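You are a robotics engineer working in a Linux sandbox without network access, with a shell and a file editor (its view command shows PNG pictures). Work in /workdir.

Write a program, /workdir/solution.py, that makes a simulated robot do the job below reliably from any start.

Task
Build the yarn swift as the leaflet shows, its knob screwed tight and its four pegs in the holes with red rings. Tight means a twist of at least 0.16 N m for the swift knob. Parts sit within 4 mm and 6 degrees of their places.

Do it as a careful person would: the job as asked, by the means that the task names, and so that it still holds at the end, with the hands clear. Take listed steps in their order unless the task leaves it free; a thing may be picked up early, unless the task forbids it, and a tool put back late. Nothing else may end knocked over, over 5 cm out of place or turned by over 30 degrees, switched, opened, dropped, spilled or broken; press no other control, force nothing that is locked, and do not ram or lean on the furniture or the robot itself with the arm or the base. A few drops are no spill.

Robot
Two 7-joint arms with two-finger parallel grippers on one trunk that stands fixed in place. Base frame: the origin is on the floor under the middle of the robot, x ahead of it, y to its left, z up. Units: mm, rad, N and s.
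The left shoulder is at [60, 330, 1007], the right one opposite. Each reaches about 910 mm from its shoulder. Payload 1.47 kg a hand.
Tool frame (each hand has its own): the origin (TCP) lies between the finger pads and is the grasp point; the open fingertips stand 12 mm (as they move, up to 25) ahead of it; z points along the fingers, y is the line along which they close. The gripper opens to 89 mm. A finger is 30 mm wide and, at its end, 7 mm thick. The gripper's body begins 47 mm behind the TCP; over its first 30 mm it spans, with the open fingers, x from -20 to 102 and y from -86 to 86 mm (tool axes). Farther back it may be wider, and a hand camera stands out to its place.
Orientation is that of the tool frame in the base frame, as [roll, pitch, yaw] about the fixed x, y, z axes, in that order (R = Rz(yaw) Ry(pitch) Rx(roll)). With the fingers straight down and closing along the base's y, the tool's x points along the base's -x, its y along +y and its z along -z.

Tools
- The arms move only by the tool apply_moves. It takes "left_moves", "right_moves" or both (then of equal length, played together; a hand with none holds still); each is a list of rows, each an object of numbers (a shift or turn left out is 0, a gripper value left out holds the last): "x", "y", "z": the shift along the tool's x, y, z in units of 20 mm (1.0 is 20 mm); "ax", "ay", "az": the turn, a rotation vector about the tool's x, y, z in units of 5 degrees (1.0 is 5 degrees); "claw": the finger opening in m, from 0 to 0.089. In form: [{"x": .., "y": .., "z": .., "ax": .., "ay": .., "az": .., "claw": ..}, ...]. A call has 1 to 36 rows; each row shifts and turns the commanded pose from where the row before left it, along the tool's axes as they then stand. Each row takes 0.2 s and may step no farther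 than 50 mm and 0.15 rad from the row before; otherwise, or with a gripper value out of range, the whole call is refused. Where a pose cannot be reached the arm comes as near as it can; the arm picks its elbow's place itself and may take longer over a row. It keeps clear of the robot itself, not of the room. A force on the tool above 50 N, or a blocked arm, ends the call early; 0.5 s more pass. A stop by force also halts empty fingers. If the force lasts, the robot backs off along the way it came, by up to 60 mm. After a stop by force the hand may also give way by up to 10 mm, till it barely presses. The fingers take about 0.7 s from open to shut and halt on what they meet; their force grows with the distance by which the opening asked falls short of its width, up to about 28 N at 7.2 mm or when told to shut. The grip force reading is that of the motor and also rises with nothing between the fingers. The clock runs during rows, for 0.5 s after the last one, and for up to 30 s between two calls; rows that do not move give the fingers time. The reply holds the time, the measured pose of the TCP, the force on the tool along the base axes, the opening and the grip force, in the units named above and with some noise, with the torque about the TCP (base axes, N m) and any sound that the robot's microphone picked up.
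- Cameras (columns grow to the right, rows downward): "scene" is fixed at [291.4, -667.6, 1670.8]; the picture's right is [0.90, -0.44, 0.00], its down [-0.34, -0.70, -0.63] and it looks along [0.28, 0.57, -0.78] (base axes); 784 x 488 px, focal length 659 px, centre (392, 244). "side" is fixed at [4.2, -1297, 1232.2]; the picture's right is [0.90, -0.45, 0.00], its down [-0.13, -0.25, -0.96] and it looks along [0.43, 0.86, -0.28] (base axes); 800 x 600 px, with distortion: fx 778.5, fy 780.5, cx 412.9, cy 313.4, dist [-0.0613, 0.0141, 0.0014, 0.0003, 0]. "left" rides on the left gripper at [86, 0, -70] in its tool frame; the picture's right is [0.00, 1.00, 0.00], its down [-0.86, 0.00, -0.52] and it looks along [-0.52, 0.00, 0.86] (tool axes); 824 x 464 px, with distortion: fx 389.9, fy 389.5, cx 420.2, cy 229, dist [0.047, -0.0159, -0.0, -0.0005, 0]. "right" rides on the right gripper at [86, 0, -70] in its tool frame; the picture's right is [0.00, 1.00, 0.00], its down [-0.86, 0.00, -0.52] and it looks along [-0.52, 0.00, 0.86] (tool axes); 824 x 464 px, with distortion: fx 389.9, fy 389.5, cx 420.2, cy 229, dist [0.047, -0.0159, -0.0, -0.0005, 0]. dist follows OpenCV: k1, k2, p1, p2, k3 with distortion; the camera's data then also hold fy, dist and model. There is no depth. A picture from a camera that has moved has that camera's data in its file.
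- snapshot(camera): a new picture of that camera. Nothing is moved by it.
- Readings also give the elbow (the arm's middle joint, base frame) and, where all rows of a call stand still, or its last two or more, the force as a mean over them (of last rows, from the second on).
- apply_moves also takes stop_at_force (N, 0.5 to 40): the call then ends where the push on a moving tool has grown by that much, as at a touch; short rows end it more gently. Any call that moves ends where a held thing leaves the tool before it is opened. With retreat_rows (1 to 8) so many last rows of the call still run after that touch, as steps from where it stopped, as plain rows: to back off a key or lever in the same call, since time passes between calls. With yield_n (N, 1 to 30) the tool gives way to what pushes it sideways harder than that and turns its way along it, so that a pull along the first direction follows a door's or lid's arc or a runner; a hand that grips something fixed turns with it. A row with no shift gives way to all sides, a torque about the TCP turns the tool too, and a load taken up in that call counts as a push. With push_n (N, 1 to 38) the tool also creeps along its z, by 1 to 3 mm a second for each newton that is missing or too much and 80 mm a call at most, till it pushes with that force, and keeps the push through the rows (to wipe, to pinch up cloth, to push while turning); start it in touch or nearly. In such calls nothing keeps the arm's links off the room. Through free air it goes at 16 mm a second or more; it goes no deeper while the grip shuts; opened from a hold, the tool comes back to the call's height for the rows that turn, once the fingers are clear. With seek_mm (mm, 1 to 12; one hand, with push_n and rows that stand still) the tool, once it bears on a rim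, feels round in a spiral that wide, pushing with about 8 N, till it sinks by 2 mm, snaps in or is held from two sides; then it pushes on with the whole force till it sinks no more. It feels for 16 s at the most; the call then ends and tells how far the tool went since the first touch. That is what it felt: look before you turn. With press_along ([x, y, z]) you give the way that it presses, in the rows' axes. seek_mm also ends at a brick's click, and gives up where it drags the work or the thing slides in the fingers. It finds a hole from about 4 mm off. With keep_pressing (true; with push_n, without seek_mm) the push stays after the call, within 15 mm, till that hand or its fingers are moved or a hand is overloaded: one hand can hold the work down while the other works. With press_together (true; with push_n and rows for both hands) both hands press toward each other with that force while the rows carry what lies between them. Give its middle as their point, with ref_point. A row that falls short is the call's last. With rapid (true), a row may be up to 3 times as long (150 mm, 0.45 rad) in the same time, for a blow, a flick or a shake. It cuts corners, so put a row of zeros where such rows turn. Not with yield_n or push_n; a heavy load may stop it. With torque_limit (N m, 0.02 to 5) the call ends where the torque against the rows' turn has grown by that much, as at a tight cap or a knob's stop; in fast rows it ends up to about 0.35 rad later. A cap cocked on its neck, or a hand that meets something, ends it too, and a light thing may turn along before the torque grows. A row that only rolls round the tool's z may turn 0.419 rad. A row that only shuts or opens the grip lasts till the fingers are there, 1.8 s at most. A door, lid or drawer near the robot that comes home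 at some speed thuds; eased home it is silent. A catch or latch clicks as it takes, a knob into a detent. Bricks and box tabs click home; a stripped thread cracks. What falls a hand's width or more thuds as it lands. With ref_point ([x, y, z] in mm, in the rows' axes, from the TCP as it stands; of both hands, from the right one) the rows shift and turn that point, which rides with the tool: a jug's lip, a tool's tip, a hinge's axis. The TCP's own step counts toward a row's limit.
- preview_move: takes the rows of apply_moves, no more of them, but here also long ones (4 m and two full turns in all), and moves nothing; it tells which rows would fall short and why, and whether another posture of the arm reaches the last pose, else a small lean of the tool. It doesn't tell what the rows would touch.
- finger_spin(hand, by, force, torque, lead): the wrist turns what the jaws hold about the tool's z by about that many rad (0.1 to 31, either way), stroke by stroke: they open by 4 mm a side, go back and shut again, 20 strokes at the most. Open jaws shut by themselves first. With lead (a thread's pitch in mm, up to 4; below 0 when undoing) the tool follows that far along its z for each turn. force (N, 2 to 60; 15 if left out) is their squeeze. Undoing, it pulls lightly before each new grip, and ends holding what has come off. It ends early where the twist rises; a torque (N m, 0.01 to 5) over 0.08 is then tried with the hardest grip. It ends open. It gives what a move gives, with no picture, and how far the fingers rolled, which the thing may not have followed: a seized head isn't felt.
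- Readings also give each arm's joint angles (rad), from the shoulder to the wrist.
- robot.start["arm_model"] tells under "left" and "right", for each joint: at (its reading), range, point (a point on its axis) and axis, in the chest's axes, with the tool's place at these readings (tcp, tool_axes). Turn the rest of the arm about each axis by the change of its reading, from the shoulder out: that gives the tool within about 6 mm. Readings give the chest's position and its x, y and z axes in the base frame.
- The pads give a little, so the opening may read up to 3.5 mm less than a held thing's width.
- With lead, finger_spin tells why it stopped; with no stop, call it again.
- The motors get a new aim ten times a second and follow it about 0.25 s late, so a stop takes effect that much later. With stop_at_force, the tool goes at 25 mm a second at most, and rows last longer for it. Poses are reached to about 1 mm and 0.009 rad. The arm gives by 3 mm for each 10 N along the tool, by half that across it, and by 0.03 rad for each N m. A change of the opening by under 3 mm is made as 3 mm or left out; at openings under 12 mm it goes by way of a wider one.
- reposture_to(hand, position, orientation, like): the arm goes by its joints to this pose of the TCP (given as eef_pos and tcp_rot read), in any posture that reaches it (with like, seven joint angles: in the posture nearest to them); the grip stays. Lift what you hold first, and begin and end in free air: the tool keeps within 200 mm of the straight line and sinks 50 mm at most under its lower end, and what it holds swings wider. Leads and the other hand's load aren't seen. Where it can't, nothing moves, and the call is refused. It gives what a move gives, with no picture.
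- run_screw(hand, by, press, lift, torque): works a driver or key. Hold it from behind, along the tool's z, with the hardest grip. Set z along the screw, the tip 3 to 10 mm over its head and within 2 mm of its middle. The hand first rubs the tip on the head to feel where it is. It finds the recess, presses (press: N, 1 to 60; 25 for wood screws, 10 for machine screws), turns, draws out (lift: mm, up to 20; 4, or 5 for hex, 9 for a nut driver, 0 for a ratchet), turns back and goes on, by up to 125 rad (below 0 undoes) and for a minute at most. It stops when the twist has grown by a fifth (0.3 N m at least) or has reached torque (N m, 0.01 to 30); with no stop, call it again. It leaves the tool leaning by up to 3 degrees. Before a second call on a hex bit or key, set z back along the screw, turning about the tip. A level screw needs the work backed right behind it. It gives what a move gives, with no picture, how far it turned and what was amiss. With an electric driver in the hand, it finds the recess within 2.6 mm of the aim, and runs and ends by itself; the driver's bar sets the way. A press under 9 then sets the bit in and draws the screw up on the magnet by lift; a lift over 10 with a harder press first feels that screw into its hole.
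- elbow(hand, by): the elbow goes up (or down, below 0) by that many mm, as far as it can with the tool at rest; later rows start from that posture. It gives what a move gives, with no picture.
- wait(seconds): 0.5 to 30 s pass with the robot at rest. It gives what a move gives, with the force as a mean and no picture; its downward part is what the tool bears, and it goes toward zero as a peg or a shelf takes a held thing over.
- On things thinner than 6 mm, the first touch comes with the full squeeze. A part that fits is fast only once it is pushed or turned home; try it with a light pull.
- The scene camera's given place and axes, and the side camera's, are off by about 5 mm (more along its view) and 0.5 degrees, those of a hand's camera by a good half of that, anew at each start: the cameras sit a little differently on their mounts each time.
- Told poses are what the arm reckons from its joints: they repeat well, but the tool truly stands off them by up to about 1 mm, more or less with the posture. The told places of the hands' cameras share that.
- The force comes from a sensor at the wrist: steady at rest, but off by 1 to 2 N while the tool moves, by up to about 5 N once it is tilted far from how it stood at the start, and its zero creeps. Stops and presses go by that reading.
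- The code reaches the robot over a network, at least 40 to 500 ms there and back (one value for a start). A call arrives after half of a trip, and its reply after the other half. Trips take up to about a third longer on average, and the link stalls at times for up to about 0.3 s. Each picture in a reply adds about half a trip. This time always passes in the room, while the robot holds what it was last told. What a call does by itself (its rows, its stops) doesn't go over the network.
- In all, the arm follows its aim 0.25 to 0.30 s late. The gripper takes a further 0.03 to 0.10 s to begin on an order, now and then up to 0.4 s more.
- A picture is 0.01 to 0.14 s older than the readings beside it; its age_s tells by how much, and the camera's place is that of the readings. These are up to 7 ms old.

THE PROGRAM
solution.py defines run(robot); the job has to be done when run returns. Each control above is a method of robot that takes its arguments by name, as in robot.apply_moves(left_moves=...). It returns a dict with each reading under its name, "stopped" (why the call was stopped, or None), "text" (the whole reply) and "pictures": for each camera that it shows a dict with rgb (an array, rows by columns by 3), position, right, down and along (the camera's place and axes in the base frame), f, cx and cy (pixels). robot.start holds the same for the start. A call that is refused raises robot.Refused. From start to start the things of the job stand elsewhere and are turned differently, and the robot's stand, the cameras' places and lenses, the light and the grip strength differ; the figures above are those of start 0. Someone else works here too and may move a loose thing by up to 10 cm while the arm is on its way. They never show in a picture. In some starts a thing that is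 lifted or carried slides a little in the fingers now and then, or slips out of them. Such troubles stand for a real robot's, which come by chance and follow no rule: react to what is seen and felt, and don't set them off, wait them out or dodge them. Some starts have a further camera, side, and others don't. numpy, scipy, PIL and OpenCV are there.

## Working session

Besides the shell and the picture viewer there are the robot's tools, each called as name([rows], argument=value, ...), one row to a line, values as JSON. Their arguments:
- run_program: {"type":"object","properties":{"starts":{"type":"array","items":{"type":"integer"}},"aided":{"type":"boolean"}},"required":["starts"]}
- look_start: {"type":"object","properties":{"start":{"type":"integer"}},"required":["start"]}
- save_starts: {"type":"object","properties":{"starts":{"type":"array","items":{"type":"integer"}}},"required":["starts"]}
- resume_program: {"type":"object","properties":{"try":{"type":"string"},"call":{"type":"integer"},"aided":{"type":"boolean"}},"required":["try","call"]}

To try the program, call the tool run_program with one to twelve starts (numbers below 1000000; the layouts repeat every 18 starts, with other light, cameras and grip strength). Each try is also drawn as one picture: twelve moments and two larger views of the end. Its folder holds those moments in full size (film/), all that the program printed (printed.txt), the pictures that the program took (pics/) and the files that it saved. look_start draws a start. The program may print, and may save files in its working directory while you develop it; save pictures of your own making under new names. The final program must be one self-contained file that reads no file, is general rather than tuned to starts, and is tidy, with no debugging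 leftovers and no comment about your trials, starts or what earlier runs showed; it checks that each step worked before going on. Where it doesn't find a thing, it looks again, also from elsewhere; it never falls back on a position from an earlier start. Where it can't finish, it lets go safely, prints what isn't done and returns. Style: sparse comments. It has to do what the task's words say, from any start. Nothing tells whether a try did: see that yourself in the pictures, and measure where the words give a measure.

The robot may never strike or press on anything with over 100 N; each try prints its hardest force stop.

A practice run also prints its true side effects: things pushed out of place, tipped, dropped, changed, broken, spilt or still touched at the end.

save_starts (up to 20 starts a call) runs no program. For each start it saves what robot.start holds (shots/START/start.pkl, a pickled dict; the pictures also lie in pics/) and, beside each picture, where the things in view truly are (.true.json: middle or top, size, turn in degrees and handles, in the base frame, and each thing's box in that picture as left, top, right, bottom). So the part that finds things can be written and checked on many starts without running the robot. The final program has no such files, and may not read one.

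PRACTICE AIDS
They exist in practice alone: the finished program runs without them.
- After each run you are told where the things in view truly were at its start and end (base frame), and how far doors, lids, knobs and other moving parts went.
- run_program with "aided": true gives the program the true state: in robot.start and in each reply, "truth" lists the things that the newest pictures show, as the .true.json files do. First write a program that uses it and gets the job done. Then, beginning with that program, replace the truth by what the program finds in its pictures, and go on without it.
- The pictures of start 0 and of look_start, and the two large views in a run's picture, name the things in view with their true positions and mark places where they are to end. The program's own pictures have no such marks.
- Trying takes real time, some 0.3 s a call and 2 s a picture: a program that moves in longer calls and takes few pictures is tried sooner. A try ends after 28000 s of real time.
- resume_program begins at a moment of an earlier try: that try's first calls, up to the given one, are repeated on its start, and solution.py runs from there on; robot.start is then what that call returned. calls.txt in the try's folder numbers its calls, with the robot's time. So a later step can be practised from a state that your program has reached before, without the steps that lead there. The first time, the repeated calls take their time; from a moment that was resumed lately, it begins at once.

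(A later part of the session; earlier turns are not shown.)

```bash
cd /workdir && cat dev/build.sh && wc -l src/* && cat src/a_base.py src/b_view.py
```

```text
#!/bin/bash
# build.sh [tail.py] : sources + optional development tail -> solution.py
cd /workdir; for f in src/[a-z]_*.py; do cat $f; [ $f != "$(ls src/[a-z]_*.py | tail -1)" ] && printf '\n\n'; done | cat -s > solution.py
python3 - <<'PY'
import re
s=open('/workdir/solution.py').read()
s=re.sub(r'\n\n+((?:#[^\n]*\n)*(?:def|class) )',r'\n\n\n\1',s)
s=re.sub(r'(\n    [^\n]*)\n\n([A-Z#])',r'\1\n\n\n\2',s)
open('/workdir/solution.py','w').write(s)
PY
[ -n "$1" ] && cat "$@" >> solution.py; python3 -m py_compile solution.py
  104 src/a_base.py
  120 src/b_view.py
  183 src/c_fit.py
  165 src/d_search.py
  167 src/e_hand.py
  222 src/f_bench.py
  406 src/g_job.py
 1367 total
"""Builds the yarn swift: bearing ring, lower arm, upper arm, knob, then four pegs in the red-ringed holes."""
import collections
import copy
import itertools

import cv2
import numpy as np
from scipy import ndimage
from scipy.optimize import least_squares, linear_sum_assignment
from scipy.spatial import ConvexHull
from scipy.spatial.transform import Rotation

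# Sizes of the parts in mm. The swift's arms are called bars here, to tell them from the robot's.
BASE_R, BASE_H, SHOULDER_H, STUD_H, RING_H = 71.9, 30.0, 67.0, 76.0, 16.0
BAR_HALF, BAR_R, BAR_H, NOTCH_R, NOTCH_H = 165.0, 14.0, 20.0, 14.5, 10.0
HOLE_R, MARK_R, GREEN, RED, BLUE = 5.4, 11.5, 85.0, 117.0, 149.0
TENON_H, BLOCK_H = 14.0, 24.0
UP = np.array([0.0, 0.0, 1.0])


class Trouble(Exception):
    """A step went wrong; it may be tried again."""


def way(angle):
    angle = np.radians(angle)
    return np.stack([np.cos(angle), np.sin(angle), np.zeros_like(angle)], -1)


def bearing(v):
    return np.degrees(np.arctan2(v[..., 1], v[..., 0]))


def wrap(angle, period=360.0):
    return (angle + period / 2) % period - period / 2


def apart(a, b):
    return np.hypot(a[..., 0] - b[..., 0], a[..., 1] - b[..., 1])


def unit(v):
    return v / np.linalg.norm(v, axis=-1, keepdims=True)


def at(p, z):
    return np.array([p[0], p[1], z], float)


def ramp(x, low, high):
    return np.clip((x - low) / (high - low), 0, 1)


def facing(heading, tilt=0.0, lean=0.0):
    """Tool axes: fingers down and the camera on the side of heading; tilt swings the fingers that way, lean to the left."""
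    return Rotation.from_euler('ZYX', np.stack(np.broadcast_arrays(heading, -tilt, 180 + lean), -1), degrees=True).as_matrix()


def raised(poses, by):
    return poses + np.r_[0, 0, by, 0, 0, 0]


def fingertips(opening):
    """How far the fingertips stand ahead of the TCP."""
    return np.sqrt(55 ** 2 - (opening / 2 - 9) ** 2) - 30


class Frame:
    """A place and three axes."""

    def __init__(self, origin, axes=None):
        self.origin = np.array(origin, float)
        self.axes = np.eye(3) if axes is None else axes

    @classmethod
    def level(cls, origin, yaw=0.0):
        return cls(origin, Rotation.from_euler('z', yaw, degrees=True).as_matrix())

    @classmethod
    def posed(cls, pose):
        return cls(pose[:3], facing(*pose[3:]))

    def out(self, points):
        return self.origin + np.asarray(points, float) @ self.axes.T

    def into(self, points):
        return (points - self.origin) @ self.axes

    def carry(self, frame):
        return Frame(self.out(frame.origin), self.axes @ frame.axes)

    def lifted(self, by):
        return Frame(self.out(UP * by), self.axes)

    def relative(self, frame):
        return Frame(self.into(frame.origin), self.axes.T @ frame.axes)

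    @property
    def inverse(self):
        return self.relative(Frame(np.zeros(3)))

    @property
    def yaw(self):
        return bearing(self.axes[:, 0])
class Camera:
    """What is learnt about a hand's camera: how it sits on its mount, and how the table's colour looks to it."""

    def __init__(self):
        self.mount = np.zeros(6)
        self.table = None


class View:
    """A hand's picture as warmth, greenness and lightness, each relative to the table."""

    def __init__(self, picture, camera):
        self.camera = camera
        self.told = np.array(picture['position'], float), np.array([picture[k] for k in ('right', 'down', 'along')], float)
        self.lens = np.array([[picture['f'], 0, picture['cx']], [0, picture.get('fy', picture['f']), picture['cy']], [0, 0, 1.0]])
        self.dist = np.array(picture.get('dist', [0] * 5), float)
        self.set_mount(camera.mount)
        r, g, b = cv2.split(np.log(cv2.GaussianBlur(np.asarray(picture['rgb'], np.float32), (0, 0), 0.7) + 6))
        colour = np.dstack([r - b, g - (r + b) / 2, (r + g + b) / 3])
        self.clear = np.ones(r.shape, np.float32)
        self.warm, self.green, self.light = cv2.split(colour - self.table_colour(colour))

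    def set_mount(self, mount):
        place, axes = self.told
        self.place = place + mount[:3] @ axes
        self.axes = Rotation.from_rotvec(mount[3:], degrees=True).as_matrix() @ axes

    def table_colour(self, colour):
        """The table is the greenest large area; its colour is followed from picture to picture."""
        px = cv2.blur(colour, (7, 7))[::4, ::4].reshape(-1, 3)
        if self.camera.table is None:
            self.camera.table = np.median(px[px[:, 1] > np.percentile(px[:, 1], 70)], 0)
        for _ in range(3):
            off = px - self.camera.table
            green = px[(np.abs(off[:, 0]) < 0.15) & (off[:, 1] > -0.022) & (off[:, 1] < 0.045)]
            if len(green) > 1500:
                self.camera.table = np.median(green, 0)
        return self.camera.table

    def behind(self, bodies):
        """The same view with these convex bodies masked out."""
        view = copy.copy(self)
        view.clear = self.clear.copy()
        for body in bodies:
            ahead = body[(body - self.place) @ self.axes[2] > 15]
            if len(ahead):
                cv2.fillConvexPoly(view.clear, cv2.convexHull(self.project(ahead).round().astype(np.int32)), 0.0)
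        return view

    def unmasked(self):
        view = copy.copy(self)
        view.clear = np.ones_like(self.clear)
        return view

    def project(self, points):
        p = (points - self.place) @ self.axes.T
        x, y = (np.clip(p[..., k] / np.maximum(p[..., 2], 1e-3), -9, 9) for k in (0, 1))
        k1, k2, p1, p2, k3 = self.dist
        r2 = np.minimum(x * x + y * y, 2.0)
        k = 1 + r2 * (k1 + r2 * (k2 + r2 * k3))
        u = x * k + 2 * p1 * x * y + p2 * (r2 + 2 * x * x)
        v = y * k + 2 * p2 * x * y + p1 * (r2 + 2 * y * y)
        return np.stack([u, v], -1) * np.diag(self.lens)[:2] + self.lens[:2, 2]

    def rays(self, pixels):
        flat = cv2.undistortPoints(np.array(pixels, float).reshape(-1, 1, 2), self.lens, self.dist)[:, 0]
        return unit(np.c_[flat, np.ones(len(flat))] @ self.axes)

    def on_level(self, rays, z):
        return self.place + rays * (z - self.place[2]) / rays[..., 2:]

    def grain(self, points):
        """The size of a pixel at these points."""
        return np.linalg.norm(points - self.place, axis=-1) / self.lens[0, 0]

    def sample(self, points, *images):
        """Each image at these points, and last whether the point is in clear view."""
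        uv = self.project(points).astype(np.float32)
        grid = uv.reshape(-1, uv.shape[-2], 2)
        return [cv2.remap(image, grid, None, cv2.INTER_LINEAR).reshape(uv.shape[:-1]) for image in (*images, self.clear)]

    def edges(self, image, points, outward, reach):
        """Rays to where the image falls most steeply going outward near each point; which have such a fall; which are in view."""
        pixel = self.grain(points)[:, None]
        extent = reach / np.median(pixel) + 2
        steps = np.arange(-extent, extent + 0.1, 0.5)
        values, clear = self.sample(points[:, None] + (steps * pixel)[..., None] * outward[:, None], image)
        fall = -7 * ndimage.gaussian_filter1d(values, 1.5, axis=1, order=1, mode='nearest')
        fall[ndimage.minimum_filter1d(clear, 9, axis=1) < 0.99] = 0
        rows, k = np.arange(len(points)), 3 + np.argmax(fall[:, 3:-3], 1)
        before, peak, after = fall[rows, k - 1], fall[rows, k], fall[rows, k + 1]
        good = (peak > 0.2) & (peak >= before) & (peak >= after) & (before * after > 0)
        shift = steps[k] + (before - after) / np.minimum(before - 2 * peak + after, -1e-9) / 4
        return unit(points + np.where(good, shift, 0)[:, None] * pixel * outward - self.place), good, clear.min(1) > 0.99

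    def mix(self, warm, green, light):
        return warm * self.warm + green * self.green + light * self.light

    def walnut(self):
        return ramp(self.warm, 0.14, 0.28) * ramp(0.1 * self.warm - self.green, 0.11, 0.15)

    def beech(self):
        return ramp(self.warm, 0.3, 0.42) * ramp(0.1 * self.warm - self.green, 0.15, 0.11)

    def grey(self):
        return ramp(np.abs(self.warm - 0.03), 0.25, 0.15) * ramp(-self.green, 0.04, 0.08) * ramp(-self.green, 0.22, 0.17)

    def white(self):
        return self.grey() * ramp(self.light, -0.05, 0.2)

    def black(self):
        return self.grey() * ramp(self.light, 0.1, -0.1)

    def thing(self):
        return np.max([self.walnut(), self.beech(), self.grey()], 0)

    def bare(self):
        return ramp(np.abs(self.warm), 0.25, 0.15) * ramp(np.abs(self.green - 0.01), 0.075, 0.045)
```

```bash
cd /workdir && cat src/c_fit.py src/d_search.py
```

```text
# Mixes of warmth, greenness and lightness in which a material stands out from what lies round it.
WALNUT, BEECH, WHITE, BLACK, SHADE = (0.7, -3, -0.3), (1, -1, 0.4), (-1, -3, 1), (-1, -3, -1), (0, 0, -1)
PAINT = {GREEN: (-0.6, 2, 0), RED: (0, -2, 0), BLUE: (-0.7, 0, 0)}
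# How freely a fit may shift (mm) and turn (degrees) a part, along and about its own axes.
FIXED = 1e-3
STANDING = (20, 20, FIXED, FIXED, FIXED, FIXED)
LYING = (20, 20, 0.1, FIXED, FIXED, 10)
NUDGED = (2, 2, 2, FIXED, FIXED, FIXED)
SEATED = (0.5, 0.5, 0.5, 0.3, 0.3, 1)
FREE = (20, 20, 20, 15, 10, 10)


def lathe(*profile):
    """Points on a round body, from its radii and heights."""
    return np.vstack([radius * way(np.arange(0, 360, 10.0)) + UP * z for radius, z in profile])


def block(start, end, low, high):
    return np.array(list(itertools.product(np.linspace(start, end, 9), (-BAR_R, BAR_R), (low, high))))


# An outline is a colour, points, and at each point the outward and the tangent direction.
def rim(colour, radius, z, x=0.0, count=24):
    spokes = way(np.arange(count) * 360 / count)
    return colour, [x, 0, z] + radius * spokes, spokes, np.cross(UP, spokes)


def silhouette(colour, bodies, eye, count):
    """The outline of these convex bodies together, as seen from the eye."""
    edges, cones = [], []
    for body in bodies:
        hull = ConvexHull(np.vstack([eye, body]))
        touching = (hull.simplices == 0).any(1)
        edges.append(hull.points[np.sort(hull.simplices[touching])[:, 1:]])
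        cones.append(hull.equations[touching])
    start, end = np.vstack(edges).transpose(1, 0, 2)
    spans = np.linalg.norm(np.cross(unit(start - eye), unit(end - eye)), axis=1)
    share, k = np.modf(np.interp(np.linspace(0, spans.sum(), 2 * count + 1)[1::2], np.r_[0, np.cumsum(spans)], np.arange(len(spans) + 1)))
    k = k.astype(int)
    points, outward = start[k] + share[:, None] * (end - start)[k], np.vstack(cones)[k, :3]
    free = np.all([((points + outward) @ cone[:, :3].T + cone[:, 3]).max(1) > 0.5 for cone in cones], 0)
    return colour, points[free], outward[free], unit(end - start)[k[free]]


class Kind:
    """A sort of part: its convex bodies, the circles on its upper and under side, and its height on the swift and while loose."""

    def __init__(self, name, colour, material, shown, marks=(), undermarks=(), seat=0.0, stand=0.0, hidden=()):
        self.name, self.colour, self.material, self.seat, self.stand = name, colour, material, seat, stand
        self.shown, self.marks, self.undermarks, self.bodies = shown, marks, undermarks, [*hidden, *shown]
        self.points = np.vstack(self.bodies)
        self.length, self.width, self.height = np.ptp(self.points, axis=0)
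        self.long = self.length > 2 * self.width
        self.upright, self.lay, self.turns = self, Frame(np.zeros(3)), np.arange(0.0, 360, 180 if self.long else 10)
        self.doubt = 0.0

    @property
    def slack(self):
        return STANDING if len(self.turns) > 2 else LYING

    def shape(self, eye):
        def rise(mark):
            return unit(eye - mark[1].mean(0))[2]
        marks = [mark for mark in self.marks if rise(mark) > 0.3] + [mark for mark in self.undermarks if rise(mark) < -0.3]
        return [silhouette(self.colour, self.shown, eye, 20 + 60 * len(self.shown)), *marks]


class Fallen(Kind):
    """A part that is turned over. Lay is the upright part's frame in this one's; it looks the same again after each period."""

    def __init__(self, kind, roll, pitch, period=360):
        axes = Rotation.from_euler('xy', [roll, pitch], degrees=True).as_matrix()
        points = kind.points @ axes.T
        lay = Frame(-at((points.min(0) + points.max(0)) / 2, points[:, 2].min()), axes)
        super().__init__(kind.name, kind.colour, kind.material, [lay.out(body) for body in kind.bodies])
        self.upright, self.lay, self.turns = kind, lay, np.arange(0.0, 360, period)
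        # A small round part looks much the same in every lay, so a fallen one has to match better than an upright one.
        self.doubt = 0.0 if self.long else 0.08

    def shape(self, eye):
        return [(colour, self.lay.out(points), outward @ self.lay.axes.T, tangent @ self.lay.axes.T)
                for colour, points, outward, tangent in self.upright.shape(self.lay.into(eye))]


class Part:
    def __init__(self, kind, frame):
        self.kind, self.frame = kind, frame

    @property
    def middle(self):
        return self.frame.out(UP * self.kind.height / 2)

    def bodies(self, grow=0.0):
        return [self.frame.out(body + grow * np.sign(np.round(body - body.mean(0), 3))) for body in self.kind.bodies]

    def on(self, frame):
        return Part(self.kind, frame.carry(self.frame))

    def contains(self, point):
        half = np.array([self.kind.length, self.kind.width, self.kind.height]) / 2
        return np.all(np.abs((point - self.middle) @ self.frame.axes) < half - 2)


def bar(name, low, high):
    bodies = [block(-BAR_HALF, -NOTCH_R, 0, BAR_H), block(-NOTCH_R, NOTCH_R, low, high), block(NOTCH_R, BAR_HALF, 0, BAR_H)]
    paint = [rim(PAINT[r], MARK_R, BAR_H, side * r) for r in PAINT for side in (-1, 1)]
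    return Kind(name, BEECH, View.beech, bodies, [rim(SHADE, HOLE_R, high), *paint], [rim(SHADE, HOLE_R, low)], BASE_H + RING_H)


BASE = Kind('base', WALNUT, None, [lathe((71.3, 3), (BASE_R, 16.5), (50, BASE_H)), lathe((5, BASE_H), (5, SHOULDER_H), (3, STUD_H))])
RING = Kind('bearing ring', WHITE, View.white, [lathe((20.5, 0), (21, 0.5), (21, 15.5), (20.5, RING_H))],
            *([rim(SHADE, 5.3, z), rim(WHITE, 20.8, z, count=48)] for z in (RING_H, 0.0)), BASE_H)
LOWER, UPPER = bar('lower arm', 0, NOTCH_H), bar('upper arm', NOTCH_H, BAR_H)
KNOB = Kind('knob', BLACK, View.black, [lathe((9, 0), (15, 5), (15, 18))], [rim(SHADE, 3, 18.0)], [rim(SHADE, 3, 0.0)], SHOULDER_H)
PEG = Kind('peg', WALNUT, View.walnut, [lathe((8, TENON_H), (8, 50), (8, 86), (6, 90)), lathe((6, 90), (9.5, 97), (9.5, 101), (5, 106))],
           seat=LOWER.seat + BAR_H - TENON_H, stand=BLOCK_H - TENON_H, hidden=[lathe((4.3, 0), (5, 1), (5, TENON_H))])
STEPS = (RING, LOWER, UPPER, KNOB, PEG, PEG, PEG, PEG)
LAYS = {kind: [kind, Fallen(kind, 90, 0), Fallen(kind, 180, 0)] for kind in (LOWER, UPPER)} | {
    RING: [RING, Fallen(RING, 0, 60), Fallen(RING, 0, 90, 180)], KNOB: [KNOB, Fallen(KNOB, 0, 90), Fallen(KNOB, 0, 180, 10)], PEG: [Fallen(PEG, 0, 90)]}


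def fit(views, shape, frame, slack, reach):
    """Moves a frame till the outlines lie on edges in the views. Also gives how many points were met, and how many were in view."""
    stiffness = np.diag(1 / np.r_[slack[:3], np.radians(slack[3:])] ** 2)
    moved, met, visible = np.zeros(6), 0, 0
    for span in (reach, reach / 2, 1.0, 1.0):
        rows, visible = [], 0
        for view in views:
            for colour, points, outward, tangent in shape(frame.into(view.place)):
                world = frame.out(points)
                if len(points) and view.sample(world)[0].any():
                    rays, good, clear = view.edges(view.mix(*colour), world, outward @ frame.axes.T, span)
                    normals = unit(np.cross(rays, tangent @ frame.axes.T))
                    rows.append(np.c_[points, normals, normals @ view.place, 0.1 + 0.4 * view.grain(world)][good])
                    visible += np.sum(clear | good)
        rows = np.vstack(rows + [np.zeros((0, 8))])
        if len(rows) < 8:
            return frame, 0, visible
        points, normals, level, grain = rows[:, :3], rows[:, 3:6], rows[:, 6], rows[:, 7]
        for tolerance in np.geomspace(span + 0.1, 0.1, 6):
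            miss = np.sum(frame.out(points) * normals, 1) - level
            weight = 1 / (grain ** 2 + (miss * grain / (grain + tolerance)) ** 2)
            slope = np.c_[normals @ frame.axes, np.cross(points, normals @ frame.axes)]
            step = -np.linalg.solve(slope.T * weight @ slope + stiffness, slope.T * weight @ miss + stiffness @ moved)
            moved += step
            frame = frame.carry(Frame(step[:3], Rotation.from_rotvec(step[3:]).as_matrix()))
        met = np.sum(np.abs(miss) < 2 * grain)
    return frame, met, visible


def agreement(views, shape, frame):
    """For each view, how many points of the outlines lie on edges, and how many are in view."""
    return [fit([view], shape, frame, NUDGED, 2)[1:] for view in views]


def matches(views, guesses, slack=None, reach=8.0, least=0.5, overall=0.0):
    """The parts near these guesses, the best first. Some view must show the least share of the outlines, and all together the overall share."""
    found = []
    for guess in guesses:
        kind = guess.kind
        frame, met, visible = fit(views, kind.shape, guess.frame, slack or kind.slack, reach)
        if met >= (overall + kind.doubt) * visible and frame.axes[2] @ guess.frame.axes[2] > 0.9:
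            if any(shown > least * (count + 15) for shown, count in agreement(views, kind.shape, frame)):
                found.append((met - (0.3 + kind.doubt) * visible, Part(kind, frame)))
    return [part for _, part in sorted(found, key=lambda match: -match[0])]


def locate(views, kind, guesses, slack=None, reach=8.0, least=0.5):
    """The frame of the best match, if there is one."""
    return next((part.frame for part in matches(views, [Part(kind, guess) for guess in guesses], slack, reach, least)), None)


def peg_shows(views, peg):
    """Whether the views show walnut along most of this peg's length."""
    axis = peg.frame.carry(peg.kind.lay).out(np.outer(np.linspace(25, 100, 16), UP))
    wood, seen = sum(np.sum(view.sample(axis, view.walnut() * view.clear), 1) for view in views)
    return wood > 0.7 * (seen + 1)


def stands_at(view, kind, frame):
    """Whether what is in view agrees with the part being just here. A bar that is shifted along itself differs only in its marks."""
    shapes = (kind.shape, lambda eye: kind.shape(eye)[1:])
    return all(met > 0.35 * visible - 5 for shape in shapes for met, visible in agreement([view], shape, frame))
def blobs(mask):
    """Middle and radius, in pixels, of each roundish patch."""
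    found = []
    for outline in cv2.findContours(mask.astype(np.uint8), cv2.RETR_EXTERNAL, cv2.CHAIN_APPROX_NONE)[0]:
        hull = cv2.convexHull(outline)
        if len(hull) > 5:
            middle, axes, _ = cv2.fitEllipse(hull)
            if min(axes) > max(7, 0.45 * max(axes)) and cv2.contourArea(hull) > 0.65 * axes[0] * axes[1]:
                found.append((np.array(middle), max(axes) / 2))
    return found


def bar_ends(view):
    """Where the green, red and blue ring of each bar end in view lie; their spacing tells how far off they are."""
    seen = view.clear > 0
    greens = blobs(seen & (view.mix(*PAINT[GREEN]) > 0.2))
    blues = blobs(seen & (view.warm < -0.2) & (view.green < -0.06) & (view.light > -0.7))
    ends = []
    for (red, size), (green, a), (blue, b) in itertools.product(blobs(seen & (view.green < -0.25)), greens, blues):
        gap = np.linalg.norm(blue - green)
        if 2.5 < gap / size < 7 and np.linalg.norm((green + blue) / 2 - red) < 0.12 * gap and max(a, b, size) < 1.6 * min(a, b, size):
            rays = view.rays([green, red, blue])
            if rays[:, 2].max() < -0.4:
                slopes = rays / -rays[:, 2:]
                ends.append(view.place + slopes * (BLUE - GREEN) / apart(slopes[0], slopes[2]))
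    return ends


def spot_bars(views, z):
    """The bars that lie level with their undersides at this height, the most often seen first."""
    top, groups = z + BAR_H, []
    for view in views:
        for end in bar_ends(view):
            if abs(end[1, 2] - top) < 0.07 * (view.place[2] - top):
                green, red, blue = view.on_level(end - view.place, top)
                axis = unit(blue - green)
                same = [g for g in groups if apart(g[0][0] - RED * g[0][1], red - RED * axis) < 20 and abs(g[0][1] @ axis) > 0.97]
                if not same:
                    groups.append([])
                (same or groups)[-1].append((red, axis))
    bars = []
    for group in sorted(groups, key=len, reverse=True):
        reds, axes = map(np.array, zip(*group))
        ahead = axes @ axes[0] > 0
        red = np.median(reds[ahead], 0)
        axis = unit(np.median(axes, 0) if ahead.all() else red - np.median(reds[~ahead], 0))
        bars.append(Frame.level(at(red - RED * axis, z), bearing(axis)))
    return bars


def ring_rays(view, bar):
    """The coloured rings of a bar that the view shows well: each one's place along the bar, and the ray to it in the camera's axes."""
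    guesses = {x: bar.out([x, 0, BAR_H]) for r in PAINT for x in (r, -r)}
    for end, side in itertools.product(bar_ends(view), (1, -1)):
        if apart(end[1], guesses[side * RED]) < 40:
            guesses.update(zip((side * r for r in PAINT), end))
    for x, guess in guesses.items():
        frame, met, _ = fit([view], lambda eye: [rim(PAINT[abs(x)], MARK_R, 0.0, count=40)], Frame(guess), STANDING, 5)
        if met > 30:
            yield x, *view.axes @ unit(frame.origin - view.place)


def calibrate(views, z):
    """Sets the cameras' mounts so that all views agree on the bars at about this height. Gives their true height, if enough is seen."""
    cameras, bars = list(dict.fromkeys(view.camera for view in views)), spot_bars(views, z)[:2]
    rings = [(view, k, np.array(list(ring_rays(view, bar)))) for view in views for k, bar in enumerate(bars)]
    seen = [(view, k, rows[:, :1], rows[:, 1:]) for view, k, rows in rings if len(rows) > 1]
    if any(sum(view.camera is camera for view, *_ in seen) < 3 for camera in cameras):
        return None
    n = 6 * len(cameras)

    def misses(q):
        mounts, poses = q[:n].reshape(-1, 6), q[n + 1:].reshape(-1, 3)
        out = [(mounts / [6, 6, 6, 1, 1, 1]).ravel()]
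        for view, k, along, rays in seen:
            view.set_mount(mounts[cameras.index(view.camera)])
            points = at(poses[k], q[n] + BAR_H) + along * way(poses[k, 2])
            out.append(np.cross(points - view.place, rays @ view.axes).ravel())
        return np.concatenate(out)
    q = np.concatenate([*(c.mount for c in cameras), [z], *([*b.origin[:2], b.yaw] for b in bars)])
    for scale in (3.0, 0.6):
        q = least_squares(misses, q, loss='cauchy', f_scale=scale, max_nfev=25).x
    for camera, mount in zip(cameras, q[:n].reshape(-1, 6)):
        camera.mount = mount
    for view in views:
        view.set_mount(view.camera.mount)
    return q[n]


class Grid:
    """A square raster on the table."""

    def __init__(self, low, high, step):
        self.low, self.step = np.array(low[:2], float), step
        x, y = (np.arange(low[k], high[k], step, dtype=np.float32) for k in (0, 1))
        self.points = np.dstack([*np.meshgrid(x, y, indexing='ij'), np.zeros((len(x), len(y)), np.float32)])

    def cells(self, points):
        return np.clip(np.round((points[..., :2] - self.low) / self.step), 0, np.array(self.points.shape[:2]) - 1).astype(np.int32)

    def read(self, values, points):
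        return values[tuple(np.moveaxis(self.cells(points), -1, 0))]

    def cover(self, body):
        mask = np.zeros(self.points.shape[:2], np.uint8)
        return cv2.fillConvexPoly(mask, cv2.convexHull(self.cells(body)[:, ::-1].copy()), 1) > 0

    def widen(self, values, radius):
        size = 2 * round(radius / self.step) + 1
        return cv2.dilate(values.astype(np.float32), cv2.getStructuringElement(cv2.MORPH_ELLIPSE, (size, size)))

    def mean(self, values, radius, hollow=0.0):
        """Mean over a disc or an annulus round each cell."""
        n = int(radius / self.step)
        r = np.hypot(*np.mgrid[-n:n + 1, -n:n + 1]) * self.step
        kernel = ((r <= radius) & (r >= hollow)).astype(np.float32)
        return cv2.filter2D(values.astype(np.float32), -1, kernel / kernel.sum())

    def consensus(self, views, colours, heights):
        """For each colour, how much of it the views see above each cell at these heights; last, how many views see there."""
        total = 0
        for view in views:
            images = [colour(view) * view.clear for colour in colours]
            seen = np.mean([view.sample(self.points + UP * z, *images) for z in heights], 0)
            total = total + seen * ramp(-unit(self.points + UP * heights[0] - view.place)[..., 2], 0.45, 0.7)
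        return [*(total[:-1] / np.maximum(total[-1], 0.3)), total[-1]]

    def stretches(self, views, kind, z):
        """The middle, heading and pitch of the stretch that is most like this long part in colour and size, by a random search."""
        layers = [self.consensus(views, (kind.material,), [z + height]) for height in np.arange(0, 120, 2 * self.step)]
        volume = ndimage.gaussian_filter(np.array([share * ramp(count, 0.5, 2) for share, count in layers]), (0.5, 1, 1))
        along, aside, beyond = np.linspace(-0.47, 0.47, 16) * kind.length, kind.width / 2 + 14, kind.length / 2 + 14
        probes = np.array([(x, y) for y in (0, -aside, aside) for x in along] + [(-beyond, 0), (beyond, 0)])
        weights = np.r_[np.full(16, 1 / 16), np.full(32, -0.7 / 32), -0.15, -0.15]
        random, seeds = np.random.default_rng(0), np.argwhere(volume > 0.7 * volume.max())
        if not len(seeds):
            return []
        layer, i, j = random.choice(seeds, 12000).T
        tries = np.c_[self.points[i, j] + np.outer(z + 2 * self.step * layer, UP), random.uniform([0, -20], [180, 20], (len(i), 2))]
        for spread in (16, 10, 6, 4, 2, 0):
            points = tries[:, None, :3] + probes @ facing(tries[:, 3], tries[:, 4]).transpose(0, 2, 1)[:, :2]
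            where = [(points[..., 2] - z) / (2 * self.step), *np.moveaxis(points[..., :2] - self.low, -1, 0) / self.step]
            best = tries[np.argsort(-ndimage.map_coordinates(volume, where, order=1) @ weights)[:100]]
            tries = np.repeat(best, 30, 0) + random.normal(0, spread, (3000, 5)) * [1, 1, 0.5, *[100 / kind.length] * 2]
            tries[:, 4] = tries[:, 4].clip(-40, 40)
        return [(best[0, :3], *best[0, 3:])]

    def peaks(self, score, least, spacing):
        top = (score > least) & (score == ndimage.maximum_filter(score, int(2 * spacing / self.step)))
        found = []
        for point in self.points[top][np.argsort(-score[top])].astype(float):
            if all(apart(point, other) > spacing for other in found):
                found.append(point)
        return found

    def discs(self, views, colour, radius, z):
        share, bare, count = self.consensus(views, (colour, View.bare), [z])
        around = self.mean(share + 0.3 * (1 - bare) * (count > 0.3), radius + 16, radius + 8)
        return self.peaks(self.mean(share, radius - 2, 0.4 * radius) - around, 0.35, radius)

    def rods(self, views, colour, heights):
        share, count = self.consensus(views, (colour,), heights)
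        return self.peaks((self.mean(share, 5) - self.mean(share, 26, 18)) * (count > 1.2), 0.4, 22)
```

```bash
cd /workdir && cat src/e_hand.py src/f_bench.py
```

```text
def finger_bodies(opening):
    """Boxes round the fingers and their links, in the tool frame."""
    boxes = ((2, -30, 12), (-22, -60, 20), (-46, -66, 42))
    return [np.array(list(itertools.product((-18, 18), side * (opening / 2 + np.array([-2, thick])), fingertips(opening) + np.array([front, back]))))
            for side in (-1, 1) for front, back, thick in boxes]


def hand_points(opening):
    """Points on the underside of the fingers, the camera and the wrist, in the tool frame."""
    profile = ((0, fingertips(opening)), (7, fingertips(opening)), (14, 0), (27, -20), (41, -34))
    fingers = [(x, side * (opening / 2 + y), z) for x in (-15, 0, 15) for side in (-1, 1) for y, z in profile]
    body = list(itertools.product(np.linspace(-20, 102, 8), np.linspace(-45, 45, 6), [-47]))
    return np.vstack([fingers, body, lathe((40, -75), (60, -80))[::2]])


def nearest_on(course, point):
    """The frame on this course that lies nearest to the point."""
    options = []
    for a, b in zip(course, course[1:]):
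        line = b.origin - a.origin
        share = np.clip((point - a.origin) @ line / max(line @ line, 1e-9), 0, 1)
        turn = Rotation.from_matrix(a.axes.T @ b.axes).as_rotvec()
        options.append(Frame(a.origin + share * line, a.axes @ Rotation.from_rotvec(share * turn).as_matrix()))
    return min(options, key=lambda frame: np.linalg.norm(frame.origin - point))


class Hand:
    """One arm. A pose is x, y, z of the TCP, then heading, tilt and lean in degrees. A held part's frame is given in the tool frame."""

    def __init__(self, robot, side):
        self.robot, self.side, self.sign = robot, side, 1 if side == 'left' else -1
        self.reply, self.camera, self.held = robot.start, Camera(), None
        self.shoulder = robot.start['chest position'] + np.array([60, 330 * self.sign, 0]) @ np.array(robot.start['chest axes'])
        self.aim = self.tool

    def read(self, name):
        return np.array(self.reply[f'{self.side}_{name}'], float)

    @property
    def tool(self):
        return Frame(self.read('eef_pos'), Rotation.from_euler('xyz', self.read('tcp_rot')).as_matrix())

    @property
    def opening(self):
        return float(self.read('opening'))

    @property
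    def force(self):
        return self.read('mean force' if self.side + '_mean force' in self.reply else 'contact_force')

    @property
    def load(self):
        """Where the held part is."""
        return self.tool.carry(self.held.frame)

    @property
    def pose(self):
        """The aim as a pose, its heading counted the way the wrist stands now."""
        return self.pose_of(self.aim, self.sign * np.degrees(self.read('joint angles')[6]))

    def pose_of(self, frame, wrist=0.0):
        """The frame, or a stack of frames, as poses."""
        axes, ahead = frame.axes, self.azimuth(frame.origin) + wrist
        tilt, lean = np.degrees([np.arcsin(axes[..., 2, 0]), np.arctan2(-axes[..., 2, 1], -axes[..., 2, 2])])
        return np.concatenate([frame.origin, np.stack([ahead + wrap(bearing(axes[..., 0]) - ahead), tilt, lean], -1)], -1)

    def azimuth(self, point):
        return bearing(point[..., :3] - self.shoulder)

    def spare(self, poses):
        """How much farther the arm could stretch at these poses."""
        fingers, line = facing(*poses.T[3:])[..., 2], poses[:, :3] - self.shoulder
        return 649 - np.hypot(np.sum(line * fingers, 1) - 247, np.linalg.norm(np.cross(line, fingers), axis=1) - 76)

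    def within_reach(self, poses):
        """The poses, drawn toward the shoulder where they lie too far out."""
        for _ in range(3):
            poses[:, :3] -= way(self.azimuth(poses)) * np.maximum(2 - self.spare(poses), 0)[:, None]
        return poses

    def send(self, frames, claw=None, **options):
        """Moves through the frames, one row each. Tells whether the move was cut short."""
        for first in range(0, len(frames), 36):
            course = [self.aim, *frames[first:first + 36]]
            rows = []
            for a, b in zip(course, course[1:]):
                step = a.relative(b)
                turn = Rotation.from_matrix(step.axes).as_rotvec(degrees=True)
                rows.append(dict(zip(('x', 'y', 'z', 'ax', 'ay', 'az'), np.r_[step.origin / 20, turn / 5].tolist())))
            if claw is not None:
                rows[0]['claw'] = claw / 1000
            self.reply = self.robot.apply_moves(**{self.side + '_moves': rows}, **options)
            if self.reply['stopped'] or 'push_n' in options or 'out of reach' in self.reply['text']:
                self.aim = nearest_on(course, self.tool.origin) if 'on the row' in self.reply['text'] else self.tool
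                return True
            self.aim = course[-1]
        return False

    def move(self, *poses, **options):
        frames, last = [], self.pose
        for pose in poses:
            change = np.asarray(pose, float) - last
            count = int(max(1, np.ceil(np.linalg.norm(change[:3]) / 40), np.ceil(np.linalg.norm(change[3:]) / 8)))
            frames += map(Frame.posed, self.within_reach(np.linspace(last, last + change, count + 1)[1:]))
            last = last + change
        return self.send(frames, **options)

    def shift(self, by, step=15.0, **options):
        """Moves straight and comes to rest."""
        count = int(max(1, np.ceil(np.linalg.norm(by) / step)))
        frames = [Frame(p, self.aim.axes) for p in np.linspace(self.aim.origin, self.aim.origin + by, count + 1)[1:]]
        return self.send(frames + frames[-1:] * 2, **options)

    def settle(self, goal, point=np.zeros(3)):
        """Goes to a frame close by, and makes up for what the readings say this point of the tool is still off."""
        pose = self.pose_of(goal)
        stopped = self.move(pose, pose, pose)
        goal = self.aim
        for _ in range(2):
            shift = goal.out(point) - self.tool.out(point)
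            turn = Rotation.from_matrix(goal.axes @ self.tool.axes.T).as_rotvec(degrees=True)
            shift, turn = shift * (np.abs(shift) > [0.6, 0.6, 1.5]), turn * (np.abs(turn) > [0.6, 0.6, 0.35])
            if stopped or not (shift.any() or turn.any()):
                break
            axes = Rotation.from_rotvec(-turn, degrees=True).as_matrix() @ goal.axes
            self.aim = Frame(goal.out(point) - shift - axes @ point, axes)
            stopped = self.move(pose, pose, pose)

    def sink(self, depth, limit, step=2.0, up=UP):
        """Goes down by this much unless something bears the tool, and tells whether it does. A stop that does not recur was noise."""
        end, stops = self.aim.origin @ up - depth, [np.inf]
        while self.shift(up * (end - self.aim.origin @ up), step, stop_at_force=limit):
            stops.append(self.tool.origin @ up)
            if stops[-1] > stops[-2] - 0.7 or 'as much as was asked' not in str(self.reply['stopped']):
                return True
        return False

    def press(self, force, **options):
        self.send([self.aim] * 3, push_n=force, press_along=(-self.aim.axes[2]).tolist(), **options)

    def spin(self, **options):
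        self.reply = self.robot.finger_spin(hand=self.side, **options)
        self.aim = self.tool

    def swing(self, pose):
        """Goes through free air by the joints, to a posture with the elbow up, if there is a way."""
        frame = Frame.posed(self.within_reach(np.array([pose], float))[0])
        ahead, heading = self.sign * np.radians([self.azimuth(frame.origin), pose[3]])
        try:
            self.reply = self.robot.reposture_to(hand=self.side, position=frame.origin.tolist(), like=[-ahead, 0, 0, 2, 0, 1, heading - ahead],
                                                 orientation=Rotation.from_matrix(frame.axes).as_euler('xyz').tolist())
        except self.robot.Refused:
            return
        self.aim = self.tool if self.reply['stopped'] else frame

    def grip(self, width):
        self.send([self.aim], claw=width)

    def rest(self):
        self.reply = self.robot.wait(seconds=0.5)

    def view(self, picture):
        return View(picture, self.camera).behind(map(self.tool.out, finger_bodies(self.opening)))

    def look(self):
        self.rest()
        return self.view(self.robot.snapshot(camera=self.side)['pictures'][self.side])
GAP = 7.0
MARGINS = {0: 60, 4: 16, 8: 6, 12: 3, 18: 1.5, 28: 0.7}


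def holds(kind):
    """The tool's frames on a part: high up on a standing peg, else with the fingertips just above its underside."""
    if kind is PEG:
        return [Frame(UP * (kind.height - 30), facing(0, tilt)) for tilt in (0, 10, 20, 30)]
    fallen = kind is not kind.upright
    tilts = (-22,) if fallen and not kind.long else (0,) if fallen or kind is KNOB else (0, 10, 20, -10)
    offsets = (-23,) if kind.upright is PEG else (-37, -50, -65, -100, 37, 50, 100) if kind.long else (0,)
    found = []
    for heading, tilt, offset in itertools.product((0, 180) if fallen and kind.long else (0,), tilts, offsets):
        axes = facing(heading, tilt)
        pad = np.array([offset, 0, 3 - (fingertips(kind.width) - 15) * axes[2, 2] + 15 * abs(axes[2, 0])])
        found.append(Frame(pad - 15 * axes[:, 2], axes))
    return found


class Bench:
    """What stands where on the table. The frames of built parts are given in the swift's frame; tried lists the grasps of the present step."""

    def __init__(self):
        self.grid = Grid((180, -760), (1060, 600), 4.0)
        self.fine, self.coarse = (Grid((260, -720), (900, 560), step) for step in (3.0, 5.0))
        self.z = self.swift = self.clutter = None
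        self.loose, self.built, self.tried = [], [Part(BASE, Frame(np.zeros(3)))], []

    @property
    def parts(self):
        return self.loose + [part.on(self.swift) for part in self.built]

    @property
    def next(self):
        """The kind of part that goes on next, if any."""
        return (*STEPS, None)[len(self.built) - 1]

    def count(self, kind):
        return sum(part.kind is kind for part in self.built)

    def missing(self, kind):
        return STEPS.count(kind) - sum(part.kind.upright is kind for part in self.loose + self.built)

    def seats(self):
        """Where on the swift the next part may go."""
        kind, last = self.next, self.built[-1].frame.yaw
        if kind is not PEG:
            return [Frame.level(UP * kind.seat, yaw) for yaw in ((0, 90) if kind is LOWER else (last + 90,))]
        holes = [Frame.level(at(RED * way(angle), PEG.seat), angle) for angle in (0.0, 90.0, 180.0, 270.0)]
        return [hole for hole in holes if all(apart(hole.origin, part.frame.origin) > 20 for part in self.built)]

    def sits(self, views, kind, seat):
        """Whether the views show the part in its seat; the knob counts anywhere on the stud."""
        frame = self.swift.carry(seat)
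        if kind is PEG:
            return peg_shows(views, Part(PEG, frame))
        found = locate(views, kind, [frame], SEATED, 7, 0.4)
        return found is not None and apart(found.origin, frame.origin) < 4 and abs(frame.into(found.origin)[2]) < (10 if kind is KNOB else 4.5)

    def follow_swift(self, views, arm=None):
        """Finds the swift anew: by its base, or by a bar, if possible the one that points along arm. Tells whether it was found."""
        bars = [part for part in self.built if part.kind.long]
        kind = LOWER if bars else BASE
        arm = arm if len(bars) == 2 and arm is not None else bars[0].frame.yaw if bars else 0.0

        def guesses():
            if self.swift:
                yield from (self.swift.carry(Frame.level(UP * kind.seat, arm + 90 * k)) for k in range(max(1, len(bars))))
            if bars:
                yield from spot_bars(views, self.z + kind.seat)
            else:
                yield from (Frame(at(p, self.z)) for p in self.grid.discs(views, View.walnut, BASE_R, self.z + 25))
        for guess in guesses():
            frame = locate(views, kind, [guess])
            if frame:
                yaw = self.swift.yaw if self.swift else 0.0
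                self.swift = Frame.level(at(frame.origin, self.z), yaw + (wrap(frame.yaw - yaw - arm, 180 / len(bars)) if bars else 0))
                return True
        return False

    def take_stock(self, views):
        """Finds what is on the swift, the loose parts and whatever else is in the way. Tells whether all parts are accounted for."""
        self.built, self.loose = [part for part in self.built if part.kind is not PEG], []
        if self.next is LOWER:
            for bar in spot_bars(views, self.z + LOWER.seat)[:1]:
                self.swift = Frame.level(self.swift.origin, bar.yaw)
        self.built += [Part(self.next, seat) for seat in self.seats() if self.sits(views, self.next, seat)]
        for kind in filter(self.missing, LAYS):
            self.note(views, matches(views, self.upright(views, kind), overall=0.62))
        for kind, guess in ((RING, self.tipped), (PEG, self.tipped), (LOWER, self.lying), (UPPER, self.lying), (PEG, self.lying), (KNOB, self.tipped)):
            if self.missing(kind):
                masked = [part for part in self.parts if part.kind.colour is (BEECH if kind is KNOB else kind.colour)]
                rest = [view.behind(body for part in masked for body in part.bodies(2)) for view in views]
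                self.note(views, matches(rest, guess(rest, kind), None if kind is KNOB else FREE, 10, overall=0.45))
        self.map_clutter(views)
        return not any(map(self.missing, STEPS))

    def note(self, views, found):
        """Adds the missing parts among these matches, each as level unless it clearly leans."""
        for part in found:
            kind, frame = part.kind, part.frame
            known = any(other.kind.material is kind.material and other.contains(part.middle) for other in self.parts)
            if self.missing(kind.upright) and not known and (kind.upright is not PEG or peg_shows(views, part)):
                level, met, _ = fit(views, kind.shape, Frame.level(at(part.middle, self.z + kind.stand), frame.yaw), kind.slack, 4)
                self.loose.append(Part(kind, level) if met > 0.8 * fit(views, kind.shape, frame, NUDGED, 2)[1] else part)

    def upright(self, views, kind):
        """Guesses at parts of this kind that stand the right way up."""
        if kind.long:
            return [Part(either, bar) for bar in spot_bars(views, self.z) for either in filter(self.missing, (LOWER, UPPER))]
        if kind is PEG:
            rods = self.fine.rods(views, PEG.material, self.z + np.linspace(45, 105, 4))
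            return [Part(PEG, Frame(at(p, self.z + PEG.stand))) for p in rods[:8]]
        return [Part(kind, Frame(at(p, self.z))) for p in self.fine.discs(views, kind.material, kind.width / 2, self.z + 10)[:6]]

    def tipped(self, views, kind):
        """Guesses at a round part that leans or is turned over."""
        guesses = self.upright(views, kind)
        middles = [guess.middle for guess in guesses]
        guesses += [Part(lay, Frame.level(at(p, self.z), turn))
                    for p in middles for lay in LAYS[kind][1:] for turn in range(0, 360 // len(lay.turns), 45)]
        if kind is RING:
            middles = [at(p, z) for z in self.z + np.array([22, 40, 75]) for p in self.fine.discs(views, kind.material, kind.width / 2, z)[:5]]
        turns = () if kind is KNOB else range(0, 360, 60)
        return guesses + [Part(kind, Frame(p, facing(turn, 22, 180)).lifted(-kind.height / 2)) for p in middles for turn in turns]

    def lying(self, views, kind):
        """Guesses at a long part that lies in any way."""
        guesses = []
        for middle, heading, pitch in self.coarse.stretches(views, LAYS[kind][-1], self.z):
            lines = [Frame(middle, facing(heading, pitch, 180 + roll)) for roll in (0, -30, 30)]
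            lines += [Frame(lines[0].out([shift, 0, 0]), lines[0].axes) for shift in (-22, 22)] + [Frame.level(at(middle, self.z + 11), heading)]
            guesses += [Part(lay, line.carry(Frame.level(-UP * lay.height / 2, turn)))
                        for line in lines for lay in LAYS[kind] for turn in ((0,) if lay is kind else (0, 180))]
        return guesses + (self.upright(views, kind) if kind.long else [])

    def map_clutter(self, views):
        """Heights of the things that are no parts: low where the table is covered, tall for rods, and the leaflet's slope."""
        views = [view.behind(body for part in self.parts for body in part.bodies(2)) for view in views]
        bare, thing, count = self.grid.consensus(views, (View.bare, View.thing), [self.z])
        covered = (bare < 0.4) & (count > 0.3)
        low = ndimage.binary_opening(covered & (thing > 0.4), np.ones((3, 3)))
        wood, count = self.grid.consensus(views, (View.beech,), self.z + np.linspace(80, 160, 5))
        depth, along, _ = np.moveaxis(self.leaflet(covered).into(self.grid.points), -1, 0)
        slope = np.clip(1.4 * (depth + 10), 0, 275) * (np.abs(along) < 230)
        self.clutter = np.maximum(low * np.where((wood > 0.5) & (count > 0.8), 200, 35), slope)

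    def leaflet(self, covered):
        """The leaflet's foot: a long straight edge beyond the swift, with bare table before it."""
        window, options = Grid((-120, -240), (121, 241), self.grid.step).points, []
        beyond = (self.grid.points[..., 0] > self.swift.origin[0]) & (np.abs(self.grid.points[..., 1] - self.swift.origin[1]) < 400)
        for yaw in np.arange(-24.0, 25, 2):
            depth, along, _ = np.moveaxis(Frame.level(np.zeros(3), yaw).into(window), -1, 0)
            kernel = np.sign(depth) * (np.abs(depth) < 24) * (np.abs(along) < 210)
            score = cv2.filter2D(covered.astype(np.float32), -1, kernel) * beyond
            options.append((score.max(), yaw, *self.grid.points.reshape(-1, 3)[score.argmax()]))
        _, yaw, *foot = max(options)
        return Frame.level(foot, yaw)

    def floor(self, *without):
        """The height of whatever is topmost in each cell."""
        top = self.z + self.clutter
        for part, placed in zip(self.loose + self.built, self.parts):
            for body in placed.bodies() if part not in without else ():
                top = np.where(self.grid.cover(body), np.maximum(top, body[:, 2].max()), top)
        return top

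    def turned(self, by):
        """The bench as it would be with the cross turned."""
        bench = copy.copy(self)
        bench.swift = Frame.level(self.swift.origin, self.swift.yaw + by)
        return bench

    def arms(self):
        return [self.swift.carry(Frame.level(np.zeros(3), turn)) for turn in (0, 90, 180, 270)]

    def gap(self, obstacles):
        """How near the four arms of the whole cross come to these cells."""
        room = ndimage.distance_transform_edt(~obstacles) * self.grid.step
        return min(self.grid.read(room, arm.out(LOWER.points[LOWER.points[:, 0] > 70])).min() for arm in self.arms())

    def lack(self, floor, poses, points):
        """How much higher the tool must be at each pose for each of these points of it to clear the floor."""
        world = poses[:, None, :3] + points @ facing(*poses.T[3:]).transpose(0, 2, 1)
        return self.grid.read(floor, world) - world[..., 2]

    def route(self, hand, goal):
        """Poses that lead up, across and down to the goal, clear of everything."""
        start = hand.pose
        count = int(np.max(np.abs(goal - start) / [28, 28, np.inf, 7, 7, 7])) + 2
        path = np.linspace(start, goal, count)
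        points = np.vstack([hand_points(hand.opening), *(hand.held.bodies() if hand.held else ())])
        need = path[:, 2] + self.lack(self.grid.widen(self.floor(), 20) + 18, path, points).max(1)
        z = np.maximum(ndimage.maximum_filter1d(need, 3), path[:, 2])
        path[:, 2] = np.minimum(np.maximum.accumulate(z), np.maximum.accumulate(z[::-1])[::-1])
        return [path[0], *path, path[-1], goal]


class Planner:
    """Rates the ways in which a hand can hold a part at a given place."""

    def __init__(self, bench, *without):
        floor = bench.floor(*without)
        self.bench, self.floors = bench, {margin: bench.grid.widen(floor, margin) for margin in MARGINS}

    def rate(self, hand, kind, poses):
        """The cost of each pose. Room round the hand counts most, then reach, then an easy wrist."""
        turns, points = np.abs(poses[:, 3] - hand.azimuth(poses)), hand_points(kind.width + 2 * GAP)
        hits = {margin: np.sum(self.bench.lack(floor, poses, points) > 0, 1) for margin, floor in self.floors.items()}
        cost = 4 * hits[0] + sum(weight * (hits[margin] > 0) for margin, weight in MARGINS.items())
        cost += (turns / 90) ** 2 + 20 * ramp(turns, 120, 150) + np.abs(poses[:, 4]) / 8 + ramp(apart(poses, hand.shoulder), 380, 250) * 6
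        cost += 3 * ramp(hand.spare(raised(poses, self.bench.z + 265 - poses[0, 2])), 15, -25)
        cost += sum(20 * ramp(np.linalg.norm(poses - pose, axis=1), 50, 0) for pose in self.bench.tried)
        return cost + 1000 * (hand.spare(raised(poses, 85)) < 3) + 1000 * (turns > 150)

    def best(self, hand, kind, frame, hold):
        """The lowest cost of a hold, and the part's frame turned to suit it. A long part is best held near its middle."""
        spins = Rotation.from_rotvec(np.outer(kind.turns, UP), degrees=True).as_matrix()
        cost = self.rate(hand, kind, hand.pose_of(Frame(frame.out(spins @ hold.origin), frame.axes @ spins @ hold.axes)))
        ahead = hold.inverse.origin[0]
        cost += kind.long * (abs(ahead) / 5 + 3 * (ahead < 0) + 15 * (abs(ahead) > 80))
        return cost.min(), Frame(frame.origin, frame.axes @ spins[cost.argmin()])
```

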